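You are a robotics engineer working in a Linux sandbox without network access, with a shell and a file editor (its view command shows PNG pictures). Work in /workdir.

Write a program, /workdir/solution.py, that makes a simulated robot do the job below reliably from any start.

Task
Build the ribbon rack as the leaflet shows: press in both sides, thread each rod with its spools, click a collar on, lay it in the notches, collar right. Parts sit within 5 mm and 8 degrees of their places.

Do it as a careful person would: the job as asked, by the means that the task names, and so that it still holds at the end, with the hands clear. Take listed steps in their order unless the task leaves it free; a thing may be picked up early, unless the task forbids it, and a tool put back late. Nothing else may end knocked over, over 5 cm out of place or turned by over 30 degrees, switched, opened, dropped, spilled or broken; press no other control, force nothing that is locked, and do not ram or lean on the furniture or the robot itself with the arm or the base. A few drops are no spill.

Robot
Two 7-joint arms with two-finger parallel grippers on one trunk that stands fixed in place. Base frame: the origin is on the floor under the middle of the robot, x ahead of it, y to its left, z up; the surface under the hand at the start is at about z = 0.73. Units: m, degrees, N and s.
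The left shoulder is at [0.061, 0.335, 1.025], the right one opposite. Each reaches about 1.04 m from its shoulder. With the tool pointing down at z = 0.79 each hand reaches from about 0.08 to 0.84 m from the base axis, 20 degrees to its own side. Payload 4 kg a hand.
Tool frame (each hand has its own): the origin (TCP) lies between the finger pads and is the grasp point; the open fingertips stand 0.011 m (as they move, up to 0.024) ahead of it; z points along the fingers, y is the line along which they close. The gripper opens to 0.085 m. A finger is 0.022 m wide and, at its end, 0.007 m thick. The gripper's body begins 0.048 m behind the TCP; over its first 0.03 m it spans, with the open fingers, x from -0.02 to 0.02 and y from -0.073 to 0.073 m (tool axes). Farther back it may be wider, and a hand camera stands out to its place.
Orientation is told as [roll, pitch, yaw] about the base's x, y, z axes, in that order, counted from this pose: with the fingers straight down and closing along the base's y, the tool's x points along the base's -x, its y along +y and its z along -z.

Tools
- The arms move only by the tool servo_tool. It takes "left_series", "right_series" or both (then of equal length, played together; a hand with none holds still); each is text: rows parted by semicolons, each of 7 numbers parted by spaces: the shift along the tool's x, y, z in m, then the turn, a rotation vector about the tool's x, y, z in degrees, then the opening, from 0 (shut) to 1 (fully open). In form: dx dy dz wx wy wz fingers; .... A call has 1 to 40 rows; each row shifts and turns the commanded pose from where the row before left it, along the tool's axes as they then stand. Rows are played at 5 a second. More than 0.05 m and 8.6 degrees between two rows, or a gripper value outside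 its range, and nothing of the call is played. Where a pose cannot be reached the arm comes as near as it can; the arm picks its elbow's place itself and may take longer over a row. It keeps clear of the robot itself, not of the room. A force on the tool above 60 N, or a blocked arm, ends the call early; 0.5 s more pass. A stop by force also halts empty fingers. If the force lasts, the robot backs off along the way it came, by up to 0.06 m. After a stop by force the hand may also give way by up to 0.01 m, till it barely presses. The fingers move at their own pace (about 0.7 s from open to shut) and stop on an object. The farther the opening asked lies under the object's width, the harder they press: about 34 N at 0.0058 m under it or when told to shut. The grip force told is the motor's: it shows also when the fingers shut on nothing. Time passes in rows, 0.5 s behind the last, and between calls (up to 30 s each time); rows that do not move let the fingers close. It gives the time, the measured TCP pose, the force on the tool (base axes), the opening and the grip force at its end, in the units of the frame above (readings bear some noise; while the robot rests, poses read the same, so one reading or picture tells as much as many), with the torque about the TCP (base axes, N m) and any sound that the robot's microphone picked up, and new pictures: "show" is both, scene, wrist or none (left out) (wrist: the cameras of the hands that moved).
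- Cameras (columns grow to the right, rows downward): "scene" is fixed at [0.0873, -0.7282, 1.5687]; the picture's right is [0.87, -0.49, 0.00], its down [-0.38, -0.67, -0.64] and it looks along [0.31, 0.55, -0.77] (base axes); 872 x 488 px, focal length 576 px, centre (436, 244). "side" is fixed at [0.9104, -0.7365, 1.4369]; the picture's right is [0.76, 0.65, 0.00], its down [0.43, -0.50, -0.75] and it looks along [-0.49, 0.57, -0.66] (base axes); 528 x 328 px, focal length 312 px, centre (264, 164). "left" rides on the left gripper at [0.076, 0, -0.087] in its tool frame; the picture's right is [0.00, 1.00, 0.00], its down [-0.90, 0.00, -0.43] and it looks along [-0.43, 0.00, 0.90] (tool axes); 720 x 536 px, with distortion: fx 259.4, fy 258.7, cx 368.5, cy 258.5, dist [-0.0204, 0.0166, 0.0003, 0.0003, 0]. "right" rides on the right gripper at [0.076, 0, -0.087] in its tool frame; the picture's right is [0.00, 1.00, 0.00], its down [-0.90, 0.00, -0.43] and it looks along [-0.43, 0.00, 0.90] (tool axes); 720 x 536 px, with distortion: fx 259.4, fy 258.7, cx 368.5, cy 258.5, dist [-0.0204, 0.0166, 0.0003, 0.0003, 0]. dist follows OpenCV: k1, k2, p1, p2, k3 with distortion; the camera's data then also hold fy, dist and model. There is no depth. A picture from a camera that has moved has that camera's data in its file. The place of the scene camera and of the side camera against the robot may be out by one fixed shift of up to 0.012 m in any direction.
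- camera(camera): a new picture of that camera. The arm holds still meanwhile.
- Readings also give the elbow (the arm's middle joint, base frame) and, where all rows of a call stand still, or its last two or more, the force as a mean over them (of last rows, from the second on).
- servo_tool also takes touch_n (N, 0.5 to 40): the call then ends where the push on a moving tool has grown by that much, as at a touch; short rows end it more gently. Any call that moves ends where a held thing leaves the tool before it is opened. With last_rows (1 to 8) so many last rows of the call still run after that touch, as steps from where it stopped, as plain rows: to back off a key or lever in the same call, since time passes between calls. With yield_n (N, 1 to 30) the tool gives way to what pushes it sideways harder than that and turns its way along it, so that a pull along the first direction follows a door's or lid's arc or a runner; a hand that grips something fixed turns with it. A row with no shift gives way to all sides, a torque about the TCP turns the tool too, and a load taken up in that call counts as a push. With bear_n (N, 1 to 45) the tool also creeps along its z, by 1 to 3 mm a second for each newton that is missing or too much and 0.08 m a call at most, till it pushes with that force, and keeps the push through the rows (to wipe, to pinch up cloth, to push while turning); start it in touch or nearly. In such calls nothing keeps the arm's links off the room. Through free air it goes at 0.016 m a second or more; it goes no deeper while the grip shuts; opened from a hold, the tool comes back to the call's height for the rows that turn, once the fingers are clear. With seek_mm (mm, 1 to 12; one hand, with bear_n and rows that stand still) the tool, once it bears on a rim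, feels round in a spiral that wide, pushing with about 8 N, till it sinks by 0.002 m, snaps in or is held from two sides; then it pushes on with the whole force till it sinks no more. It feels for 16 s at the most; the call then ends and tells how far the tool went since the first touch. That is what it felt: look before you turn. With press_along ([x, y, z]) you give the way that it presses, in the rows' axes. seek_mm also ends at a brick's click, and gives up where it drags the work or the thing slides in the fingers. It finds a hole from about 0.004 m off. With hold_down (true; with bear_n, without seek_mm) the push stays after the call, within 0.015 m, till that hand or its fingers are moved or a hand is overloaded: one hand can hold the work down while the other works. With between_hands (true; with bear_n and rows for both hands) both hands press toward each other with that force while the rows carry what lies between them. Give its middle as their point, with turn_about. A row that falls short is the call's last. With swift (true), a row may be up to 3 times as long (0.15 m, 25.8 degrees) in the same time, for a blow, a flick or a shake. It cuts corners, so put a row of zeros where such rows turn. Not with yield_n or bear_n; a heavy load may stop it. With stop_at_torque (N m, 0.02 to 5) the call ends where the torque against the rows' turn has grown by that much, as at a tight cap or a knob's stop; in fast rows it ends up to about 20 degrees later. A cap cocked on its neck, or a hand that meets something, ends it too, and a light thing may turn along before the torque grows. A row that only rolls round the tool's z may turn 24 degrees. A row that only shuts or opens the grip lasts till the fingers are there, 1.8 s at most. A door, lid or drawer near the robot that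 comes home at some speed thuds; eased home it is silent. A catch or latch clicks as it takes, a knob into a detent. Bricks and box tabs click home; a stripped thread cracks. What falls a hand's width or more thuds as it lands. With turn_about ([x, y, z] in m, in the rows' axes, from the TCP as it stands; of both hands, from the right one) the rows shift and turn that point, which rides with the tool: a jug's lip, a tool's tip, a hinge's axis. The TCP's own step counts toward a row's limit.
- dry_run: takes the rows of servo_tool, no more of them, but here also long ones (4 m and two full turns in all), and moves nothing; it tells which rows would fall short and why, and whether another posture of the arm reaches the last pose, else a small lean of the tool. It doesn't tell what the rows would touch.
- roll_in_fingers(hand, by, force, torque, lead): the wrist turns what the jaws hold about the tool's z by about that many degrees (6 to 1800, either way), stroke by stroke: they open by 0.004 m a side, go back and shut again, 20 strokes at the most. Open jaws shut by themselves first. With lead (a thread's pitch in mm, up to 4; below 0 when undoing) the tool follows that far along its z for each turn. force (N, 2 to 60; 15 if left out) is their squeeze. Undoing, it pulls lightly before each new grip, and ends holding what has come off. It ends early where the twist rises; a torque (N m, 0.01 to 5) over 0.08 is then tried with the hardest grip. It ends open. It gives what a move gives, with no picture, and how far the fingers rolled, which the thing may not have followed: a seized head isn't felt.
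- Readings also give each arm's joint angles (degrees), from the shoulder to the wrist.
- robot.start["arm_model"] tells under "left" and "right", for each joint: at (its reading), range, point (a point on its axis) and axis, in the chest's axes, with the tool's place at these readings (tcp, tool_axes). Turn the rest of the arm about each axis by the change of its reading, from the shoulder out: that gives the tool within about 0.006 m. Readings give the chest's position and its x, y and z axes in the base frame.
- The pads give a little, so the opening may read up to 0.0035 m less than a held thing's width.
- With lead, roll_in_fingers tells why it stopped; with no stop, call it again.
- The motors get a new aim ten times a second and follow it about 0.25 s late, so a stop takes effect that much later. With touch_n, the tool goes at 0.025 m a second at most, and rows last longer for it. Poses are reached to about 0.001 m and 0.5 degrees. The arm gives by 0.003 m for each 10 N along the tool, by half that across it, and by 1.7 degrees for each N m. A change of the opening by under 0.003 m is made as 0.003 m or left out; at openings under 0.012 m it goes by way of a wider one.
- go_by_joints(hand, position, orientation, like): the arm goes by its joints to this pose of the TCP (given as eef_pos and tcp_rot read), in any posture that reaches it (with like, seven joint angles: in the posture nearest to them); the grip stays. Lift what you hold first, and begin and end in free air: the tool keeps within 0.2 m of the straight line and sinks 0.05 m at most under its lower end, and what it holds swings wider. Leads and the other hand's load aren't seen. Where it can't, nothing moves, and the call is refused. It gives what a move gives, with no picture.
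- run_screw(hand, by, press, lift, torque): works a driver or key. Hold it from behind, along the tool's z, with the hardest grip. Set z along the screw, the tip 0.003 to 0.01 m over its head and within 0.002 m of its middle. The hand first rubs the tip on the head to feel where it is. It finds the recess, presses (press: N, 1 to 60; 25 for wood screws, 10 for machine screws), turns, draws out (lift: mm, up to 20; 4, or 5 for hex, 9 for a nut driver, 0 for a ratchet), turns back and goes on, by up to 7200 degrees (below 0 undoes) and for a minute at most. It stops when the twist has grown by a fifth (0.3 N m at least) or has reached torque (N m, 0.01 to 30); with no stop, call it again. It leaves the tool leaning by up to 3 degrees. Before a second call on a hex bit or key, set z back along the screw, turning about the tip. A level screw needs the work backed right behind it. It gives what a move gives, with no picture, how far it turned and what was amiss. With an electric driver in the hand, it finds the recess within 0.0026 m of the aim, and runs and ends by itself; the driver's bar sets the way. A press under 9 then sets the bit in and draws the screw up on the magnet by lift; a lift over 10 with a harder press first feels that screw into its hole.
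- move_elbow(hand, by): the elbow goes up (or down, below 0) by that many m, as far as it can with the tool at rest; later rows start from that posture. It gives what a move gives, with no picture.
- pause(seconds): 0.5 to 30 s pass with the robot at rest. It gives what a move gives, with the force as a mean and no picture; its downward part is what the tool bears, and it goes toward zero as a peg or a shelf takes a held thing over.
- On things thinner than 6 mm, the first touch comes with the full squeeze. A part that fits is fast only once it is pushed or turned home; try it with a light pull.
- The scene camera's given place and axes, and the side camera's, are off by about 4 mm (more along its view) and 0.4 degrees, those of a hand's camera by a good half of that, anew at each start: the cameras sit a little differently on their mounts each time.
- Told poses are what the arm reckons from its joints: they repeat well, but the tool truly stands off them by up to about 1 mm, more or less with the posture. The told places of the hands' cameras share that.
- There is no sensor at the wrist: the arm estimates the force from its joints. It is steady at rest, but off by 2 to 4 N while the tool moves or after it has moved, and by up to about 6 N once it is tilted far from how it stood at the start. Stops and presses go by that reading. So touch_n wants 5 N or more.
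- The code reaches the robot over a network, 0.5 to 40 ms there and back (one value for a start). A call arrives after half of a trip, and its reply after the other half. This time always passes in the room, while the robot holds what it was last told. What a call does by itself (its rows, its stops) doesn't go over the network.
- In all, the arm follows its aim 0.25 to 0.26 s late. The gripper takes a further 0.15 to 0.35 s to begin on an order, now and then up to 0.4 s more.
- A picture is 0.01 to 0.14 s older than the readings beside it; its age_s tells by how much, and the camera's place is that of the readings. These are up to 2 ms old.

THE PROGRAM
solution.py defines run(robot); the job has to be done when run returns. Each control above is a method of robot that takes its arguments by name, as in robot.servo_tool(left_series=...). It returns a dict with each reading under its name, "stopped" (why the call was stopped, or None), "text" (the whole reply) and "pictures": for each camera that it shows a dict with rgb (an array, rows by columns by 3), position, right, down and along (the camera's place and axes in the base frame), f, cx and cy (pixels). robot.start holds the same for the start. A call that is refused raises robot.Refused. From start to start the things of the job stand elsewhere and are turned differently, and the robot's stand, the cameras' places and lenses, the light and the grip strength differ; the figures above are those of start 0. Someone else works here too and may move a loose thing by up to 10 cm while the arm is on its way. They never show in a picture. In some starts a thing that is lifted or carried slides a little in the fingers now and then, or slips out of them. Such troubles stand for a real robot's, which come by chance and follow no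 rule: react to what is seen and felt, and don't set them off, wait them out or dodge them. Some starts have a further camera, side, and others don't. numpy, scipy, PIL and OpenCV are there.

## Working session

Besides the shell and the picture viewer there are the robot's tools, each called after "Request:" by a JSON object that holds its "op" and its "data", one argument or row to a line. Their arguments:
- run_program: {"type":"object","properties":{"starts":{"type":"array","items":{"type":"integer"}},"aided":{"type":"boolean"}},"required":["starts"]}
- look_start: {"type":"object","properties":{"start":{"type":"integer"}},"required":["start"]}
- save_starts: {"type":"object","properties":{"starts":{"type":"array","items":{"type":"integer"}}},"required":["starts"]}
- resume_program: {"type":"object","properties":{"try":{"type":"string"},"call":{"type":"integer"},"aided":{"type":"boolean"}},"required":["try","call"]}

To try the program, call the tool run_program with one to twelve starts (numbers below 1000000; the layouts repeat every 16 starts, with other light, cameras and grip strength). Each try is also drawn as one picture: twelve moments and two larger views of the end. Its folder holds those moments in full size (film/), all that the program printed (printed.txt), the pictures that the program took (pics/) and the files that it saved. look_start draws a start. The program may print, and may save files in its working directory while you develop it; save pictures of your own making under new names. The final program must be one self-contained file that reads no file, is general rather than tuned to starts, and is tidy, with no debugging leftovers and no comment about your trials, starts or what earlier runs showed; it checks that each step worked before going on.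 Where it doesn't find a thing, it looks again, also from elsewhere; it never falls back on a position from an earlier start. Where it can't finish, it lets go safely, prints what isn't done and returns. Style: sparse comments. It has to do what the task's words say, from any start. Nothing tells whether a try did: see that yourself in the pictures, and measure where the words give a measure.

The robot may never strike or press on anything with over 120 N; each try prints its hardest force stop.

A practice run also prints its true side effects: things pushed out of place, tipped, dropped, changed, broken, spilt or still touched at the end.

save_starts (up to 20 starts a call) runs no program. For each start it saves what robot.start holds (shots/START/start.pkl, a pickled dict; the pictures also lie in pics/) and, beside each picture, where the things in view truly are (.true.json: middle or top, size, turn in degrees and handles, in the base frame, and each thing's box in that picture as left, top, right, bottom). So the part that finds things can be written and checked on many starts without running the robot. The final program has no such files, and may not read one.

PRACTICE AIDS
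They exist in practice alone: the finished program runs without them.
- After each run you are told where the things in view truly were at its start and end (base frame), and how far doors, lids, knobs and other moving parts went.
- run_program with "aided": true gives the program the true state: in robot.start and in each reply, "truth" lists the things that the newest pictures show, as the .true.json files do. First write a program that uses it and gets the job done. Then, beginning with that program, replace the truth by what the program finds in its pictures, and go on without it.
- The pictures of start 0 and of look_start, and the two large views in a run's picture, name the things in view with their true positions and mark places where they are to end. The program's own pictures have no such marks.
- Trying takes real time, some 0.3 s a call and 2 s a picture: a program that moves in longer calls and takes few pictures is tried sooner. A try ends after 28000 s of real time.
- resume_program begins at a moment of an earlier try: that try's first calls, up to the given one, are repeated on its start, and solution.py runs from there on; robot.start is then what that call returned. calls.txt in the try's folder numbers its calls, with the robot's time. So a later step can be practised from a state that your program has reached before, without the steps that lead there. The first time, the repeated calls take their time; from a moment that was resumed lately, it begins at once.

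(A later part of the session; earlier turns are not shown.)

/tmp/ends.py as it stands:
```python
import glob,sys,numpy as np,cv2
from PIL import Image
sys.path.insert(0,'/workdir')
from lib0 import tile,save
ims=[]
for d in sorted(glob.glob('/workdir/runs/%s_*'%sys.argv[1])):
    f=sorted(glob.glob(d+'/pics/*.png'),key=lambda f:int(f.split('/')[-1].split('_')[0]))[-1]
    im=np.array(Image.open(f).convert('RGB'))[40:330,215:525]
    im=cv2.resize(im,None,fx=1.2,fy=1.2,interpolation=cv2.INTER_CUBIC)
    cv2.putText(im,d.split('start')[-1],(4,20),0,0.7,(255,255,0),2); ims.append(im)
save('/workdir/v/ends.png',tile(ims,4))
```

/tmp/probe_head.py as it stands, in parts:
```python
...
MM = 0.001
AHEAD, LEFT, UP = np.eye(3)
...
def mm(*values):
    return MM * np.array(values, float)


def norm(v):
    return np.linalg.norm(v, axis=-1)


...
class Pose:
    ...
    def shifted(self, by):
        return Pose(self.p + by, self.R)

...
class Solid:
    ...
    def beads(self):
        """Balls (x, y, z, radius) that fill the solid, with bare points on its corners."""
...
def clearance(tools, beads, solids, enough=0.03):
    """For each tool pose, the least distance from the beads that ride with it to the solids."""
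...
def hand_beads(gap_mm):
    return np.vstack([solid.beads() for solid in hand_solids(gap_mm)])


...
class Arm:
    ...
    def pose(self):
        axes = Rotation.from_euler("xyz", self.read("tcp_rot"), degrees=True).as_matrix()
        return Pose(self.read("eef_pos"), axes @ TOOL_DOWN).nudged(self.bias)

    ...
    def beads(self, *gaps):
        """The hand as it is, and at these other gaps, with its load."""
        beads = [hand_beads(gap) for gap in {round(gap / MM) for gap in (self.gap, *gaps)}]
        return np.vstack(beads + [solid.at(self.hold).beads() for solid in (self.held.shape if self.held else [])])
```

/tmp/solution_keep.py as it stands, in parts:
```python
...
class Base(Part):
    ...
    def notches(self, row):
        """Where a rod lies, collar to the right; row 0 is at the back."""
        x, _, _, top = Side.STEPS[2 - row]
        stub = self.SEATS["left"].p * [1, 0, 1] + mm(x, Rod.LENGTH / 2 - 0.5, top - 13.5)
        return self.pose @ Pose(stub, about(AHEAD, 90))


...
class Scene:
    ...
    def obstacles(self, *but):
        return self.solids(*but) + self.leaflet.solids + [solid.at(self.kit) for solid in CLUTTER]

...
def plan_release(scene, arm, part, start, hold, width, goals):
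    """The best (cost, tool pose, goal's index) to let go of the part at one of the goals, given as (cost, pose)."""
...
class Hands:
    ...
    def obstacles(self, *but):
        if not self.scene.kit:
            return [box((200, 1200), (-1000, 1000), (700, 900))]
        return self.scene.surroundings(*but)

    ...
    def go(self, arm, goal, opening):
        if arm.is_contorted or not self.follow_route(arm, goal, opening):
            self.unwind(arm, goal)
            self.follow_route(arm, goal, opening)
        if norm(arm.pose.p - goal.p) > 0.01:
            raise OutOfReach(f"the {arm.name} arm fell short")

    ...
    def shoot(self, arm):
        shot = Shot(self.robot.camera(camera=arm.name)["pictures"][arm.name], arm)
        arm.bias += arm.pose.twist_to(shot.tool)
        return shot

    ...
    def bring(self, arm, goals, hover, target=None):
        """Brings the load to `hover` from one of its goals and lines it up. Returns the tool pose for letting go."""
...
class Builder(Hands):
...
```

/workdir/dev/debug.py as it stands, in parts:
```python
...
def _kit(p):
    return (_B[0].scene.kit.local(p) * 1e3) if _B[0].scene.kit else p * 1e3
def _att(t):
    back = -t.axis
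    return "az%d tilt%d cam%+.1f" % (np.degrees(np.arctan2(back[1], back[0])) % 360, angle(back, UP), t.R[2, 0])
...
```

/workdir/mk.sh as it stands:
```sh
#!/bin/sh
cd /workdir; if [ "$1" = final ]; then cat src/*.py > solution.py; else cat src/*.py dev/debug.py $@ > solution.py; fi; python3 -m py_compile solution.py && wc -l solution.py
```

```bash
cd /workdir; grep -v "^ *[0-9.]* *\(left\|right\) \[" runs/045_start134/log.txt | tail -42 | cut -c1-220; sed -n 1,110p src/40_scene.py; grep -n "class Leaflet" -A32 src/20_parts.py
```

```text
 766.8   lower None
 770.5   shot 69 left bias [ 0.6 -0.2 -0.5] j [ 11.  58. -44.  62.  10.  43.  47.]
 770.5   fit rod 87/47 moved [-0.8 -0.1 -0.9] tilt 0.0
 770.5 THREAD rod
 770.5   TAKE white spool [-133.  -390.4   10.1] 0.67 right az250 tilt38 cam+0.6 in part [-1.5 -4.  12.5] open 66
 778.3   shot 70 right bias [-0.6  0.3 -0.5] j [ -31.   47.    7.   93.   47.   63. -138.]
 778.3   fit white spool 89/105 moved [-0.3  0.2 -0.2] tilt 0.0
 793.2   shot 71 right bias [-0.9  0.4 -0.6] j [ 24.  51.  12.  62.  49.  47. -70.]
 793.2   fit rod 75/83 moved [-1.7  0.8 -0.4] tilt 0.0
 793.2   measure az240 tilt38 cam+0.6 hold [-0.2 -0.   0.4] [-0.  -0.1 -0. ] gap 49.6 supports 90/96 90/96 65/87 73/85 40/91 44/91 75/83
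 800.9   lower None
 804.0   shot 72 right bias [-0.6  0.3 -0.6] j [ 27.  58.  15.  48.  47.  51. -61.]
 804.0   fit rod 93/46 moved [ 0.4  0.1 -1.1] tilt 0.0
 804.0 THREAD rod
 804.0   TAKE collar [-90.9 200.9   4. ] 0.75 left az89 tilt15 cam+0.3 in part [-0.   4.1 21.5] open 46
 813.7   shot 73 left bias [ 0.9 -0.   0. ] j [ 12.  52. -41.  85.  22.  50.  62.]
 813.7   fit collar 67/81 moved [ 0.7 -0.6 -0.2] tilt 0.0
 825.1   shot 74 left bias [ 0.3 -0.   0.1] j [ -9.  50. -20.  55.  14.  61.   5.]
 825.1   fit rod 85/47 moved [-0.3 -0.2 -1. ] tilt 0.0
 825.1   measure az150 tilt15 cam+0.3 hold [-0.8 -0.   1.5] [ 0.  -2.3  0. ] gap 30.0 supports 94/60 94/60 92/65 94/58 82/60 84/40 85/47
 831.8   lower None
 834.8   shot 75 left bias [ 0.6  0.2 -0.1] j [-11.  56. -19.  43.  14.  65.   6.]
 834.8   fit rod 73/241 moved [0.6 0.2 0.1] tilt 0.0
 834.8 CLICK_COLLAR rod
 852.2   press True
 853.8 LAY rod
 853.8   TAKE rod [ 94.4 135.8  75.3] 3.14 left az102 tilt59 cam+0.9 in part [-2.2 10.2 76. ] open 66
 860.2   shot 76 left bias [ 0.8  0.2 -0.4] j [ 21.  77. -58.  55.  -6.  50.  88.]
 860.2   fit rod 74/216 moved [ 0.6  0.6 -0.6] tilt 0.0
 874.7   shot 77 left bias [0.9 0.  0.2] j [-60.  65.   5.  60.  54.  72.  -7.]
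 874.7   fit base 78/206 moved [ 0.2 -0.1  0.1] tilt 0.0
 874.7   measure az217 tilt54 cam-0.3 hold [-0.1  1.2  0.8] [-0.1  0.2 -0.2] gap 49.6 supports 19/114 18/82 19/95 22/98 27/120 23/104 78/206
 882.5   lower None
 885.8   shot 78 left bias [ 1.1 -0.4  0.3] j [-63.  63.   5.  65.  53.  72. -10.]
 885.8   fit rod 69/233 moved [ 1.4 -0.2 -1.2] tilt 90.3
 885.8 INSPECT
 888.6   shot 79 left bias [ 1.3 -0.2  0. ] j [-40.  48. -18.  54.  40.  75.  62.]
 891.1   shot 80 left bias [ 1.1 -0.1  0.2] j [  7.  36. -44.  96.  40.  26.  81.]
 894.8   shot 81 left bias [ 0.7  0.2 -0.2] j [-21.  52. -21.  41.  12.  82.  10.]
 894.8   review 66/44 71/44 66/44 72/849 58/900 61/862 60/859 lost
 894.8 WITHDRAW
 901.8 END [] cpu 74


# ---------------------------------------------------------------- what lies where

HUES = {"blue": (0.37, 0.54, 1), "gold": (1, 0.88, 0.45), "green": (0.55, 1, 0.87), "pink": (1, 0.71, 0.92),
        "red": (1, 0.38, 0.45), "white": (0.83, 0.89, 1)}

# In the kit's frame, whose origin is under the middle of the base.
MAT = mm(-210, -500, 0), mm(260, 500, 170)
TABLE = box((-200, 900), (-1200, 1200), (-60, 0))
BRINKS = [box((-400, -185), (-900, 900), (-100, 0)), box((-400, 400), (455, 900), (-100, 0)),
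          box((-400, 400), (-900, -455), (-100, 0))]
CLUTTER = [box((-200, 300), (485, 900), (0, 50)), box((320, 900), (-300, 900), (0, 260))]


def name_colour(rgb):
    """From a colour given relative to the mat's."""
    name = min(HUES, key=lambda hue: norm(rgb / rgb.max() - HUES[hue]))
    if name == "white" and rgb.max() < 1:
        return "black" if rgb.max() < 0.75 else None
    return name if norm(rgb / rgb.max() - HUES[name]) < 0.22 else None


def is_at(rod, pose, within):
    return bool(rod.pose) and norm(rod.pose.p - pose.p) < within and angle(rod.pose.axis, pose.axis) < 5


class Scene:
    def __init__(self):
        self.kit = self.leaflet = None
        self.base, self.blocks, self.rails = Base(), [], []
        self.sides, self.rods = [Side() for _ in range(2)], [Rod() for _ in range(3)]
        self.rings = [Collar() for _ in range(3)]
        self.rows = []

    @property
    def holders(self):
        return self.blocks + self.rails

    @property
    def movable(self):
        return [self.base] + self.sides + self.rods + self.rings

    @property
    def parts(self):
        return self.holders + [part for part in self.movable if part.pose]

    @property
    def missing(self):
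        return [part for part in self.movable if not part.pose]

    def solids(self, *but):
        return [solid for part in self.parts if part not in but for solid in part.solids]

    def obstacles(self, *but):
        return self.solids(*but) + self.leaflet.solids + [solid.at(self.kit) for solid in CLUTTER]

    def surroundings(self, *but):
        return self.obstacles(*but) + [TABLE.at(self.kit)]

    def block_of(self, rod):
        return next((block for block in self.blocks if is_at(rod, block.seat, 9 * MM)), None)

    def free_holders(self, part):
        """The blocks or rails in which the part could stand."""
        others = self.solids(part, *self.holders)
        return [holder for holder in {Rod: self.blocks, Side: self.rails}.get(type(part), [])
                if clearance([holder.seat.advanced(0.02)], part.beads, others)[0] > 2 * MM]

    def is_on_base(self, part):
        return self.base.solids[0].distance(part.centre * [1, 1, 0] + self.base.centre * UP) < 10 * MM

    def is_pinned(self, part):
        return clearance([part.pose.shifted(8 * MM * UP)], part.beads, self.solids(part))[0] < -2 * MM

    def is_laid(self, rod):
        return rod.fastened and bool(self.base.pose) and is_at(rod, self.base.notches(rod.row), 5 * MM)

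    def anchor(self, shots):
        """Finds the base, and by it the mat with its blocks and leaflet."""
        score, pose = Chart(shots, (0.25, -0.45), (0.95, 0.35)).candidates(self.base, 0.738, 0, 1)[0]
        if score < 0.42:
            raise Trouble("the base is not in sight")
        self.base.pose = pose
        adjust([Guess(self.base, 5, (0.2, 0.2, 2))], shots, [], 6 * MM)
        self.lay_out()

    def lay_out(self):
        ahead = unit(self.base.pose.R[:, 0] * [1, 1, 0])
        self.kit = Pose(self.base.pose.p - Base.HEIGHT * MM * UP, swing(AHEAD, ahead))
        self.blocks = [Block(self.kit @ Pose(mm(x, 135, Block.HEIGHT))) for x in (-106, -6, 94)]
        self.rails = [Rails(self.kit @ Pose(mm(3.75, y, Rails.HEIGHT))) for y in (-125, -175)]
        self.leaflet = Leaflet(self.kit @ Pose(mm(155, 0, 0), about(LEFT, -60) @ about(UP, -90)))

    def guess(self, part, shots):
        """How far a part at rest may move in a fit; one picture tells little of heights and tilts."""
        rise = 2 if len(shots) > 1 else 0.5
        if len(shots) == 1 and (isinstance(part, Block) or isinstance(part, Rod) and self.block_of(part)):
            return Guess(part, 1.2, (0.05, 0.05, 1))
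        askew = isinstance(part, Ring) and 4 < angle(part.pose.axis, UP) % 90 < 86
        askew |= isinstance(part, Side) and angle(part.pose.axis, UP) > 2
        if askew or isinstance(part, Rod):
            return Guess(part, (3, 3, 2 * rise), 4 * rise)
        return Guess(part, (3, 3, 0.3 if isinstance(part, Block) else rise), (0.05, 0.05, 2))

    def calibrate(self, shots, arms, slide=0.0):
        """Fits the cameras' mounts and all that is found to one another."""
        guesses = [self.guess(part, shots) for part in self.parts]
        for shot in map(copy.copy, shots):
            shot.mount = HERE
172:class Leaflet(Part):
173-    """Origin in the middle of its lower edge, x to the right, y up the page; the marks are its view from above."""
174-    ROWS, CELLS = (97, 66, 35), (108.7, 120.4, 132.1, 143.8)
175-    shape = [box((-216, 216), (0, 312), (-120, 0))]
176-    marks = rectangle((85, 166), (9, 125), 0, 4)
177-    marks += [edge for y in ROWS for edge in rectangle((103, 149.5), (y - 12, y + 12), 0, 4)]
178-
179-
180-class Ring(Part):
181-    """A spool or a collar: origin in the middle, z along the bore."""
182-    RADIUS = HUB = BORE = HEIGHT = 0
183-
184-    @property
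185-    def rests(self):
186-        """Flat, propped on an edge, and on its rim."""
187-        middle = mm(0, 0, self.HEIGHT / 2)
188-        return [(Pose(middle), [0]), (Pose(middle, about(LEFT, 20)), range(0, 360, 30)),
189-                (Pose(mm(0, 0, self.RADIUS), about(LEFT, 90)), range(0, 180, 10))]
190-
191-    @property
192-    def probes(self):
193-        """With the near face at +z and x toward the eye."""
194-        r, h, spokes = self.RADIUS, self.HEIGHT / 2, circle(1, 0, 8)[0]
195-        inside = [*(0.75 * r * spokes + h * UP), *(0.9 * r * spokes[[-1, 0, 1]] - 0.5 * h * UP)]
196-        outside = [(r + 5) * spoke - np.sign(spoke[0].round(1)) * (h + 2) * UP for spoke in spokes]
197-        hub = [(self.HUB + self.BORE) / 2 * spoke + h * UP for spoke in spokes if self.HUB > self.BORE]
198-        kinds = (inside, self.colour, 1), (outside, self.colour, -1), (hub, "wood", 0.7)
199-        return [(point, colour, weight) for points, colour, weight in kinds for point in points]
200-
201-    def girth(self):
202-        """Points round the body, and the normals there."""
203-        spokes = circle(1, 0, 24)[0]
204-        return spokes * self.RADIUS * MM, spokes
```

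```bash
cd /workdir; cat > dev/probe134.py <<'EOF'

def run(robot):
    b = Builder(robot); arm = b.arms["left"]; b.active = arm
    rod = next(r for r in b.scene.rods if r.row == 2)
    arm.held, arm.width, arm.opening = rod, 0.05, 0
    arm.hold = arm.pose.inv @ rod.pose.shifted(0.05 * UP)
    hand = hand_beads(50)
    print("hand-leaflet mm", clearance([arm.pose], hand, b.scene.leaflet.solids, 0.1) * 1e3, "all", clearance([arm.pose], arm.beads(), b.obstacles(rod), 0.1) * 1e3)
    old = Arm.play
    def play(self, poses, **o):
        print("play", len(poses), [(_kit(p.p).round(), _att(p)) for p in poses[:6]], (clearance(poses, self.beads(), b.obstacles(self.held), 0.1) * 1e3).round())
        r = old(self, poses, **o); print("->", r, self.force, self.gap); return r
    Arm.play = play
    base = b.scene.base
    goals = lambda _: [(60 * lift, base.notches(rod.row).shifted(lift * UP)) for lift in mm(0, 4, 8, 12)]
    entry = lambda tool: base.notches(rod.row).p[2] + 18 * MM - (tool @ arm.hold).p[2]
    b.bring(arm, goals, lambda tool: (entry(tool) + 0.017) * UP, base)
EOF
python3 dev/resume.py 045_start134 76 dev/probe134.py
```

```text
2380 solution.py
call 502
```

Request:
{"op": "resume_program", "data": {
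  "try": "041_start134",
  "call": 660
}}

```text
start 134: the program ran to its end; ended at 1097 s after 4 calls; force stops 0; side effects: rr spool01 is still touched; rr spool20 is still touched; picture: runs/046_start134/film.png
truly, at the start (base frame, m): spool rod middle [0.652, 0.13, 0.751], turned -92.0 degrees; red ribbon spool middle [0.664, -0.3, 0.75], turned -90.0 degrees; gold ribbon spool middle [0.664, 0.305, 0.75], turned -90.0 degrees; green ribbon spool middle [0.718, -0.48, 0.75], turned -159.0 degrees; white ribbon spool middle [0.759, 0.22, 0.75], turned -90.0 degrees; spool rod middle [0.669, 0.085, 0.815], turned -90.0 degrees; blue ribbon spool middle [0.579, 0.231, 0.75], turned -66.0 degrees; white ribbon spool middle [0.542, -0.441, 0.75], turned -162.0 degrees; pink ribbon spool middle [0.569, 0.305, 0.75], turned -90.0 degrees; red ribbon spool middle [0.863, 0.249, 0.75], turned -106.0 degrees; spool rod middle [0.777, -0.003, 0.763], turned 0.0 degrees; green ribbon spool middle [0.664, 0.22, 0.75], turned -90.0 degrees; pink ribbon spool middle [0.569, -0.3, 0.75], turned -90.0 degrees; gold ribbon spool middle [0.826, -0.434, 0.75], turned -65.0 degrees; blue ribbon spool middle [0.735, -0.392, 0.75], turned -86.0 degrees; stepped rack side middle [0.679, -0.175, 0.787], turned -90.0 degrees
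truly, at the end (base frame, m): spool rod middle [0.736, -0.048, 0.829], turned 1.0 degrees; red ribbon spool middle [0.673, -0.079, 0.812], turned 1.0 degrees; gold ribbon spool middle [0.614, -0.035, 0.833], turned 0.0 degrees; green ribbon spool middle [0.735, -0.013, 0.828], turned 1.0 degrees; white ribbon spool middle [0.613, -0.078, 0.831], turned 0.0 degrees; spool rod middle [0.673, -0.048, 0.813], turned 1.0 degrees; blue ribbon spool middle [0.672, -0.012, 0.812], turned 1.0 degrees; white ribbon spool middle [0.673, -0.036, 0.812], turned 1.0 degrees; pink ribbon spool middle [0.673, -0.058, 0.812], turned 1.0 degrees; red ribbon spool middle [0.614, -0.011, 0.831], turned 1.0 degrees; spool rod middle [0.614, -0.047, 0.832], turned -1.0 degrees; green ribbon spool middle [0.614, -0.057, 0.832], turned 0.0 degrees; pink ribbon spool middle [0.736, -0.036, 0.828], turned -179.0 degrees; gold ribbon spool middle [0.736, -0.058, 0.828], turned -179.0 degrees; blue ribbon spool middle [0.736, -0.08, 0.828], turned -179.0 degrees; stepped rack side middle [0.672, 0.013, 0.795], turned -89.0 degrees
hand-leaflet mm [76.2] all [31.1]
play 28 [(array([ 90., 144., 129.]), 'az101 tilt57 cam+0.8'), (array([ 87., 140., 129.]), 'az99 tilt50 cam+0.8'), (array([ 83., 137., 129.]), 'az96 tilt44 cam+0.7'), (array([ 79., 133., 131.]), 'az94 tilt38 cam+0.6'), (array([ 75., 129., 135.]), 'az91 tilt32 cam+0.5'), (array([ 70., 125., 138.]), 'az87 tilt26 cam+0.4')] [30. 30. 30. 34. 34. 32. 29. 27. 29. 35. 28. 26. 31. 29. 31. 32. 34. 34. 31. 28. 31. 34. 38. 24. 13.  6.  6.  6.]
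-> None [-1.1  0.7 -2.5] 0.05
```

```bash
cd /workdir; grep -h -o "passed its limit at [0-9]* N" -r runs/*/log.txt | sort -k5 -n | uniq -c | tail; grep -H "pop" runs/*/log.txt | cut -c1-260 | head -20; ls runs | wc -l
```

```text
runs/029_start80/log.txt: 700.2      left [ -8.5 125.8 143.8] F [-0.9  1.8  0.7] gap 38.9 stopped in row 10 (left hand): the held thing left the tool; the commanded pose is now the measured one heard: pop
146
```

```bash
cd /workdir; python3 /tmp/ends.py 041; python3 -c "
from PIL import Image; print(Image.open('/workdir/v/ends.png').size)"
```

```text
(1488, 1044)
```

View /workdir/v/ends.png

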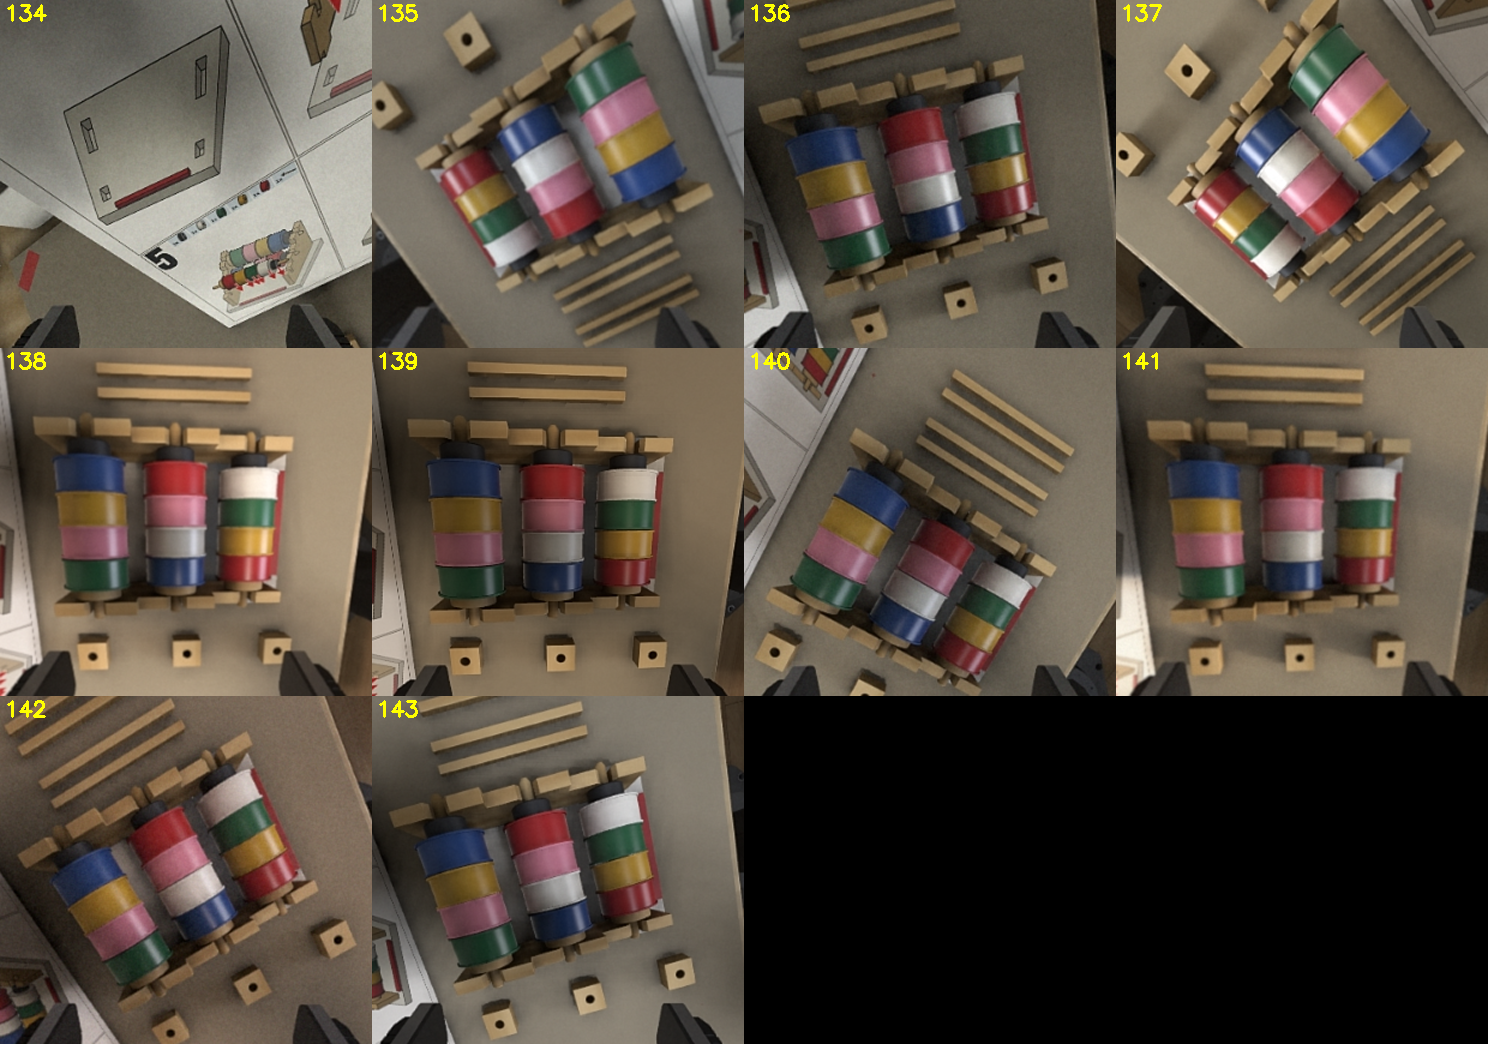

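```bash
cd /workdir; awk '$1>670 && $1<760' runs/029_start80/log.txt | cut -c1-250 | grep -v "^ *[0-9.]* *\(left\|right\) \[.*gap [0-9.]* *$" | head -40; grep -c . runs/029_start80/log.txt; grep "TROUBLE" runs/029_start80/log.txt | cut -c1-160; echo; grep -h "TROUBLE lay" runs/*/log.txt | sed 's/^ *[0-9.]* //' | sort | uniq -c; grep -h -c "LAY rod" runs/*/log.txt | paste -sd+ | bc; grep -H "TROUBLE lay" runs/*/log.txt | cut -c1-140
```

```text
 674.0      right [ -3.8 138.5 153. ] F [-1.  -0.1 13.9] gap 14.4  heard: snap
 676.3   press True
 677.8 LAY rod
 677.8   TAKE rod [ -5.  138.2  74.8] 3.59 left az96 tilt69 cam-0.9 in part [-1.2 11.2 74.1] open 66
 689.4   shot 65 left bias [-1.1 -0.8 -0.2] j [  9.  55. -21. 109. -87.  52. -19.]
 689.4   fit rod 64/248 moved [-1.9 -0.9 -0.5] tilt 0.0
 700.2      left [ -8.5 125.8 143.8] F [-0.9  1.8  0.7] gap 38.9 stopped in row 10 (left hand): the held thing left the tool; the commanded pose is now the measured one heard: pop
 700.2 TROUBLE lay the rod slipped out of the fingers
 700.2 LOOK_AGAIN
 707.7   shot 66 left bias [-1.3 -0.4 -0.4] j [-23.  26. -41.  96.  44.  64. 128.]
 717.7   shot 67 left bias [-1.5 -0.5 -0.3] j [ -38.   29.   25.   86.  -11.   66. -117.]
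 720.1   shot 68 left bias [-1.3 -0.3 -0.2] j [ -21.   36.   17.   74.  -38.   78. -115.]
 725.8   shot 69 left bias [-1.3 -0.2 -0.1] j [-12.  48. -16.  47.  -7.  88.  34.]
 733.2   shot 70 right bias [ 0.1 -0.3 -0.5] j [-11.  31.   3.  76.  -2.  78. -73.]
 736.2   shot 71 right bias [ 0.4 -0.3 -0.5] j [ -59.   10.  -26.  116.   28.   55. -159.]
 740.9   shot 72 right bias [ 0.4 -0.1 -0.2] j [  20.   22.  -47.  105.  -50.   56. -133.]
 751.4   shot 73 right bias [ 1.   0.  -0.3] j [ 22.  41.  16.  60.  32.  88. 124.]
 751.4   review 73/44 0/0 90/44 83/44 0/0 0/0 86/44 88/44 72/1784 67/1441 67/680 90/436 87/447 83/319 84/391 82/174 lost
 751.4   search rod (array([ -5.1, 136.2,  75.9]), array([-0., -0.,  1.]))
 751.4 LAY rod
 751.4   TAKE rod [ -5.1 136.2  75.9] 3.79 right az170 tilt60 cam-0.9 in part [-13.6   2.9  78. ] open 66
506
 581.2 TROUBLE thread the collar was missed
 700.2 TROUBLE lay the rod slipped out of the fingers
 809.6 TROUBLE lay the rod is not where it should be
 896.3 TROUBLE look_again not found: rod
 997.0 TROUBLE look_again not found: rod
1090.5 TROUBLE look_again not found: rod
1171.7 TROUBLE look_again not found: rod
1246.3 TROUBLE look_again not found: rod
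1338.5 TROUBLE look_again not found: rod
1444.9 TROUBLE look_again not found: rod
1551.1 TROUBLE lay the rod is not where it should be
1644.0 TROUBLE look_again not found: rod
1732.2 TROUBLE look_again not found: rod

      1 TROUBLE lay 1.00353 is not a number from 0 to 1
      3 TROUBLE lay the left arm fell short
     18 TROUBLE lay the left arm was stopped
      1 TROUBLE lay the right arm was stopped
      1 TROUBLE lay the rod had to be pushed free
      2 TROUBLE lay the rod is not where it should be
      1 TROUBLE lay the rod is not where it was
     28 TROUBLE lay the rod slipped out of the fingers
     32 TROUBLE lay there is no room to take the next part
      5 TROUBLE lay there is no way to put the rod in its place
runs/010_start4/log.txt: 339.4 TROUBLE lay the rod is not where it was
runs/012_start0/log.txt: 842.2 TROUBLE lay the left arm was stopped
runs/012_start1/log.txt: 694.6 TROUBLE lay the left arm was stopped
runs/012_start1/log.txt: 696.3 TROUBLE lay the left arm was stopped
runs/012_start1/log.txt: 778.6 TROUBLE lay the left arm was stopped
runs/012_start20/log.txt: 491.0 TROUBLE lay the left arm was stopped
runs/012_start20/log.txt: 491.0 TROUBLE lay there is no way to put the rod in its place
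runs/012_start20/log.txt: 562.9 TROUBLE lay the left arm was stopped
runs/012_start4/log.txt: 485.0 TROUBLE lay the left arm was stopped
runs/012_start4/log.txt: 491.0 TROUBLE lay the left arm fell short
runs/012_start4/log.txt: 572.6 TROUBLE lay the left arm was stopped
runs/012_start4/log.txt: 632.9 TROUBLE lay the left arm was stopped
runs/012_start5/log.txt: 548.1 TROUBLE lay the left arm was stopped
runs/012_start5/log.txt: 548.1 TROUBLE lay there is no way to put the rod in its place
runs/012_start5/log.txt: 608.4 TROUBLE lay the left arm was stopped
runs/012_start5/log.txt: 675.4 TROUBLE lay the left arm was stopped
runs/012_start5/log.txt: 744.9 TROUBLE lay the left arm was stopped
runs/012_start5/log.txt: 811.9 TROUBLE lay the right arm was stopped
runs/012_start5/log.txt: 882.0 TROUBLE lay the left arm was stopped
runs/012_start7/log.txt: 593.8 TROUBLE lay the left arm was stopped
runs/012_start7/log.txt: 595.4 TROUBLE lay the left arm was stopped
runs/012_start7/log.txt: 865.5 TROUBLE lay the left arm was stopped
runs/012_start7/log.txt: 865.5 TROUBLE lay there is no way to put the rod in its place
runs/012_start7/log.txt: 929.4 TROUBLE lay the left arm fell short
runs/013_start4/log.txt: 488.6 TROUBLE lay the left arm was stopped
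runs/013_start4/log.txt: 494.5 TROUBLE lay the left arm fell short
runs/017_start61/log.txt: 645.0 TROUBLE lay the rod slipped out of the fingers
runs/017_start62/log.txt:1026.6 TROUBLE lay there is no room to take the next part
runs/017_start62/log.txt:1073.8 TROUBLE lay there is no room to take the next part
runs/017_start62/log.txt:1127.2 TROUBLE lay there is no room to take the next part
runs/017_start62/log.txt:1177.2 TROUBLE lay there is no room to take the next part
runs/017_start62/log.txt:1217.6 TROUBLE lay there is no room to take the next part
runs/017_start62/log.txt:1276.5 TROUBLE lay there is no room to take the next part
runs/021_start78/log.txt: 882.8 TROUBLE lay the rod slipped out of the fingers
runs/022_start3/log.txt: 870.8 TROUBLE lay the rod slipped out of the fingers
runs/022_start3/log.txt: 919.7 TROUBLE lay there is no room to take the next part
runs/022_start3/log.txt: 993.4 TROUBLE lay there is no room to take the next part
runs/022_start3/log.txt:1058.4 TROUBLE lay there is no room to take the next part
runs/022_start3/log.txt:1123.5 TROUBLE lay there is no room to take the next part
runs/022_start3/log.txt:1178.8 TROUBLE lay there is no room to take the next part
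runs/022_start3/log.txt:1224.5 TROUBLE lay there is no room to take the next part
runs/022_start3/log.txt:1265.7 TROUBLE lay there is no room to take the next part
runs/022_start3/log.txt:1311.3 TROUBLE lay there is no room to take the next part
runs/022_start4/log.txt: 585.3 TROUBLE lay the rod slipped out of the fingers
runs/022_start4/log.txt:1009.2 TROUBLE lay the rod slipped out of the fingers
runs/022_start4/log.txt:1047.6 TROUBLE lay there is no room to take the next part
runs/022_start4/log.txt:1106.7 TROUBLE lay there is no room to take the next part
runs/022_start4/log.txt:1147.9 TROUBLE lay there is no room to take the next part
runs/022_start4/log.txt:1183.0 TROUBLE lay there is no room to take the next part
runs/022_start4/log.txt:1231.6 TROUBLE lay there is no room to take the next part
runs/022_start4/log.txt:1265.7 TROUBLE lay there is no room to take the next part
runs/022_start4/log.txt:1301.7 TROUBLE lay there is no room to take the next part
runs/022_start4/log.txt:1357.6 TROUBLE lay there is no room to take the next part
runs/022_start4/log.txt:1397.1 TROUBLE lay there is no room to take the next part
runs/022_start7/log.txt:1198.0 TROUBLE lay the rod slipped out of the fingers
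runs/022_start7/log.txt:1614.6 TROUBLE lay the rod slipped out of the fingers
runs/025_start3/log.txt: 639.8 TROUBLE lay the rod slipped out of the fingers
runs/025_start4/log.txt: 414.9 TROUBLE lay the rod slipped out of the fingers
runs/025_start4/log.txt: 854.9 TROUBLE lay the rod slipped out of the fingers
runs/025_start4/log.txt:1264.9 TROUBLE lay the rod slipped out of the fingers
runs/026_start9/log.txt: 739.8 TROUBLE lay the rod slipped out of the fingers
runs/026_start9/log.txt: 865.7 TROUBLE lay the rod slipped out of the fingers
runs/026_start9/log.txt:1014.8 TROUBLE lay the rod slipped out of the fingers
runs/026_start9/log.txt:1047.3 TROUBLE lay there is no room to take the next part
runs/026_start9/log.txt:1105.6 TROUBLE lay there is no room to take the next part
runs/026_start9/log.txt:1167.1 TROUBLE lay there is no room to take the next part
runs/026_start9/log.txt:1228.7 TROUBLE lay there is no room to take the next part
runs/026_start9/log.txt:1284.6 TROUBLE lay there is no room to take the next part
runs/026_start9/log.txt:1345.4 TROUBLE lay there is no room to take the next part
runs/026_start9/log.txt:1399.1 TROUBLE lay there is no room to take the next part
runs/026_start9/log.txt:1457.9 TROUBLE lay there is no room to take the next part
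runs/026_start9/log.txt:1527.3 TROUBLE lay there is no room to take the next part
runs/027_start9/log.txt:1082.2 TROUBLE lay 1.00353 is not a number from 0 to 1
runs/027_start9/log.txt:1165.2 TROUBLE lay the rod had to be pushed free
runs/027_start9/log.txt:1294.4 TROUBLE lay the rod slipped out of the fingers
runs/027_start9/log.txt:1439.3 TROUBLE lay the rod slipped out of the fingers
runs/027_start9/log.txt:1602.2 TROUBLE lay the rod slipped out of the fingers
runs/027_start9/log.txt:1749.3 TROUBLE lay the rod slipped out of the fingers
runs/027_start9/log.txt:2031.9 TROUBLE lay the rod slipped out of the fingers
runs/027_start9/log.txt:2174.9 TROUBLE lay the rod slipped out of the fingers
runs/027_start9/log.txt:2297.3 TROUBLE lay the rod slipped out of the fingers
runs/027_start9/log.txt:2597.8 TROUBLE lay the rod slipped out of the fingers
runs/027_start9/log.txt:2750.2 TROUBLE lay the rod slipped out of the fingers
runs/027_start9/log.txt:2894.4 TROUBLE lay the rod slipped out of the fingers
runs/028_start4/log.txt:1951.0 TROUBLE lay the rod slipped out of the fingers
runs/028_start4/log.txt:2105.0 TROUBLE lay the rod slipped out of the fingers
runs/028_start4/log.txt:2275.5 TROUBLE lay the rod slipped out of the fingers
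runs/029_start80/log.txt: 700.2 TROUBLE lay the rod slipped out of the fingers
runs/029_start80/log.txt: 809.6 TROUBLE lay the rod is not where it should be
runs/029_start80/log.txt:1551.1 TROUBLE lay the rod is not where it should be
runs/029_start81/log.txt: 867.5 TROUBLE lay there is no way to put the rod in its place
runs/029_start81/log.txt: 867.5 TROUBLE lay there is no way to put the rod in its placebash: bc: command not found
```

```bash
cd /workdir; cat > dev/probe134.py <<'EOF'

def run(robot):
    b = Builder(robot); arm = b.arms["left"]; b.active = arm
    rod = next(r for r in b.scene.rods if r.row == 2)
    arm.held, arm.width, arm.opening = rod, 0.05, 0
    arm.hold = arm.pose.inv @ rod.pose.shifted(0.05 * UP)
    base = b.scene.base
    home = arm.pose
    _, tool, _ = plan_release(b.scene, arm, rod, arm.pose, arm.hold, arm.width, [(0, base.notches(2))])
    over = tool.shifted(0.06 * UP)
    worst = 0
    for i in range(240):
        goal = (over, home)[i % 2].shifted(b.random.uniform(0, 1, 3) * [-0.005, 0.005, 0.01])
        try:
            b.go(arm, goal, 0)
        except Trouble as t:
            print(i, t, arm.reading["text"][-400:]); break
        worst = max(worst, norm(arm.force))
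    print("carries", i + 1, "worst", worst, "gap", arm.gap)
    b.shoot(arm)
EOF
python3 dev/resume.py 045_start134 76 dev/probe134.py
```

```text
2383 solution.py
call 502
```

Request:
{"op": "resume_program", "data": {
  "try": "041_start134",
  "call": 660
}}

```text
start 134: the program ran to its end; ended at 2464 s after 482 calls; force stops 0; side effects: rr spool01 is still touched; rr spool20 is still touched; picture: runs/047_start134/film.png
truly, at the start (base frame, m): spool rod middle [0.652, 0.13, 0.751], turned -92.0 degrees; red ribbon spool middle [0.664, -0.3, 0.75], turned -90.0 degrees; gold ribbon spool middle [0.664, 0.305, 0.75], turned -90.0 degrees; green ribbon spool middle [0.718, -0.48, 0.75], turned -159.0 degrees; white ribbon spool middle [0.759, 0.22, 0.75], turned -90.0 degrees; spool rod middle [0.669, 0.085, 0.815], turned -90.0 degrees; blue ribbon spool middle [0.579, 0.231, 0.75], turned -66.0 degrees; white ribbon spool middle [0.542, -0.441, 0.75], turned -162.0 degrees; pink ribbon spool middle [0.569, 0.305, 0.75], turned -90.0 degrees; red ribbon spool middle [0.863, 0.249, 0.75], turned -106.0 degrees; spool rod middle [0.777, -0.003, 0.763], turned 0.0 degrees; green ribbon spool middle [0.664, 0.22, 0.75], turned -90.0 degrees; pink ribbon spool middle [0.569, -0.3, 0.75], turned -90.0 degrees; gold ribbon spool middle [0.826, -0.434, 0.75], turned -65.0 degrees; blue ribbon spool middle [0.735, -0.392, 0.75], turned -86.0 degrees; stepped rack side middle [0.679, -0.175, 0.787], turned -90.0 degrees
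truly, at the end (base frame, m): spool rod middle [0.736, -0.048, 0.829], turned 1.0 degrees; red ribbon spool middle [0.673, -0.079, 0.812], turned 1.0 degrees; gold ribbon spool middle [0.764, 0.091, 0.851], turned -91.0 degrees; green ribbon spool middle [0.735, -0.013, 0.828], turned 1.0 degrees; white ribbon spool middle [0.764, 0.088, 0.895], turned -102.0 degrees; spool rod middle [0.673, -0.048, 0.813], turned 1.0 degrees; blue ribbon spool middle [0.672, -0.012, 0.812], turned 1.0 degrees; white ribbon spool middle [0.673, -0.036, 0.812], turned 1.0 degrees; pink ribbon spool middle [0.673, -0.058, 0.812], turned 1.0 degrees; red ribbon spool middle [0.764, 0.09, 0.828], turned -120.0 degrees; spool rod middle [0.764, 0.09, 0.864], turned 19.0 degrees; green ribbon spool middle [0.764, 0.089, 0.873], turned -88.0 degrees; pink ribbon spool middle [0.736, -0.036, 0.828], turned -179.0 degrees; gold ribbon spool middle [0.736, -0.058, 0.828], turned -179.0 degrees; blue ribbon spool middle [0.736, -0.08, 0.828], turned -179.0 degrees; stepped rack side middle [0.672, 0.013, 0.795], turned -89.0 degrees
carries 240 worst 4.447471191587417 gap 0.05
```

```bash
cd /workdir; ./mk.sh final; cmp solution.py /tmp/solution_final_039.py && echo same; python3 -m pyflakes solution.py 2>&1 | head; grep -n "open(\|truth\|pickle\|print(\|sleep" solution.py; grep -n "#" solution.py | cut -c1-150; awk 'length>120' solution.py | wc -l
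```

```text
2213 solution.py
same
python3.13: No module named pyflakes
2213:        print(f"Given up ({reason}). Still to do: {', '.join(builder.left_to_do())}.")
28:# ---------------------------------------------------------------- geometry
213:# ---------------------------------------------------------------- the hand's shape
243:# ---------------------------------------------------------------- one arm
412:# ---------------------------------------------------------------- the kit's parts
732:# ---------------------------------------------------------------- pictures
1091:# ---------------------------------------------------------------- what lies where
1096:# In the kit's frame, whose origin is under the middle of the base.
1425:# ---------------------------------------------------------------- choosing grasps and ways
1669:# ---------------------------------------------------------------- looking, taking and placing
1673:# Where the cameras go and what they look at, in mm from the foot of the base.
1998:# ---------------------------------------------------------------- the job
0
```

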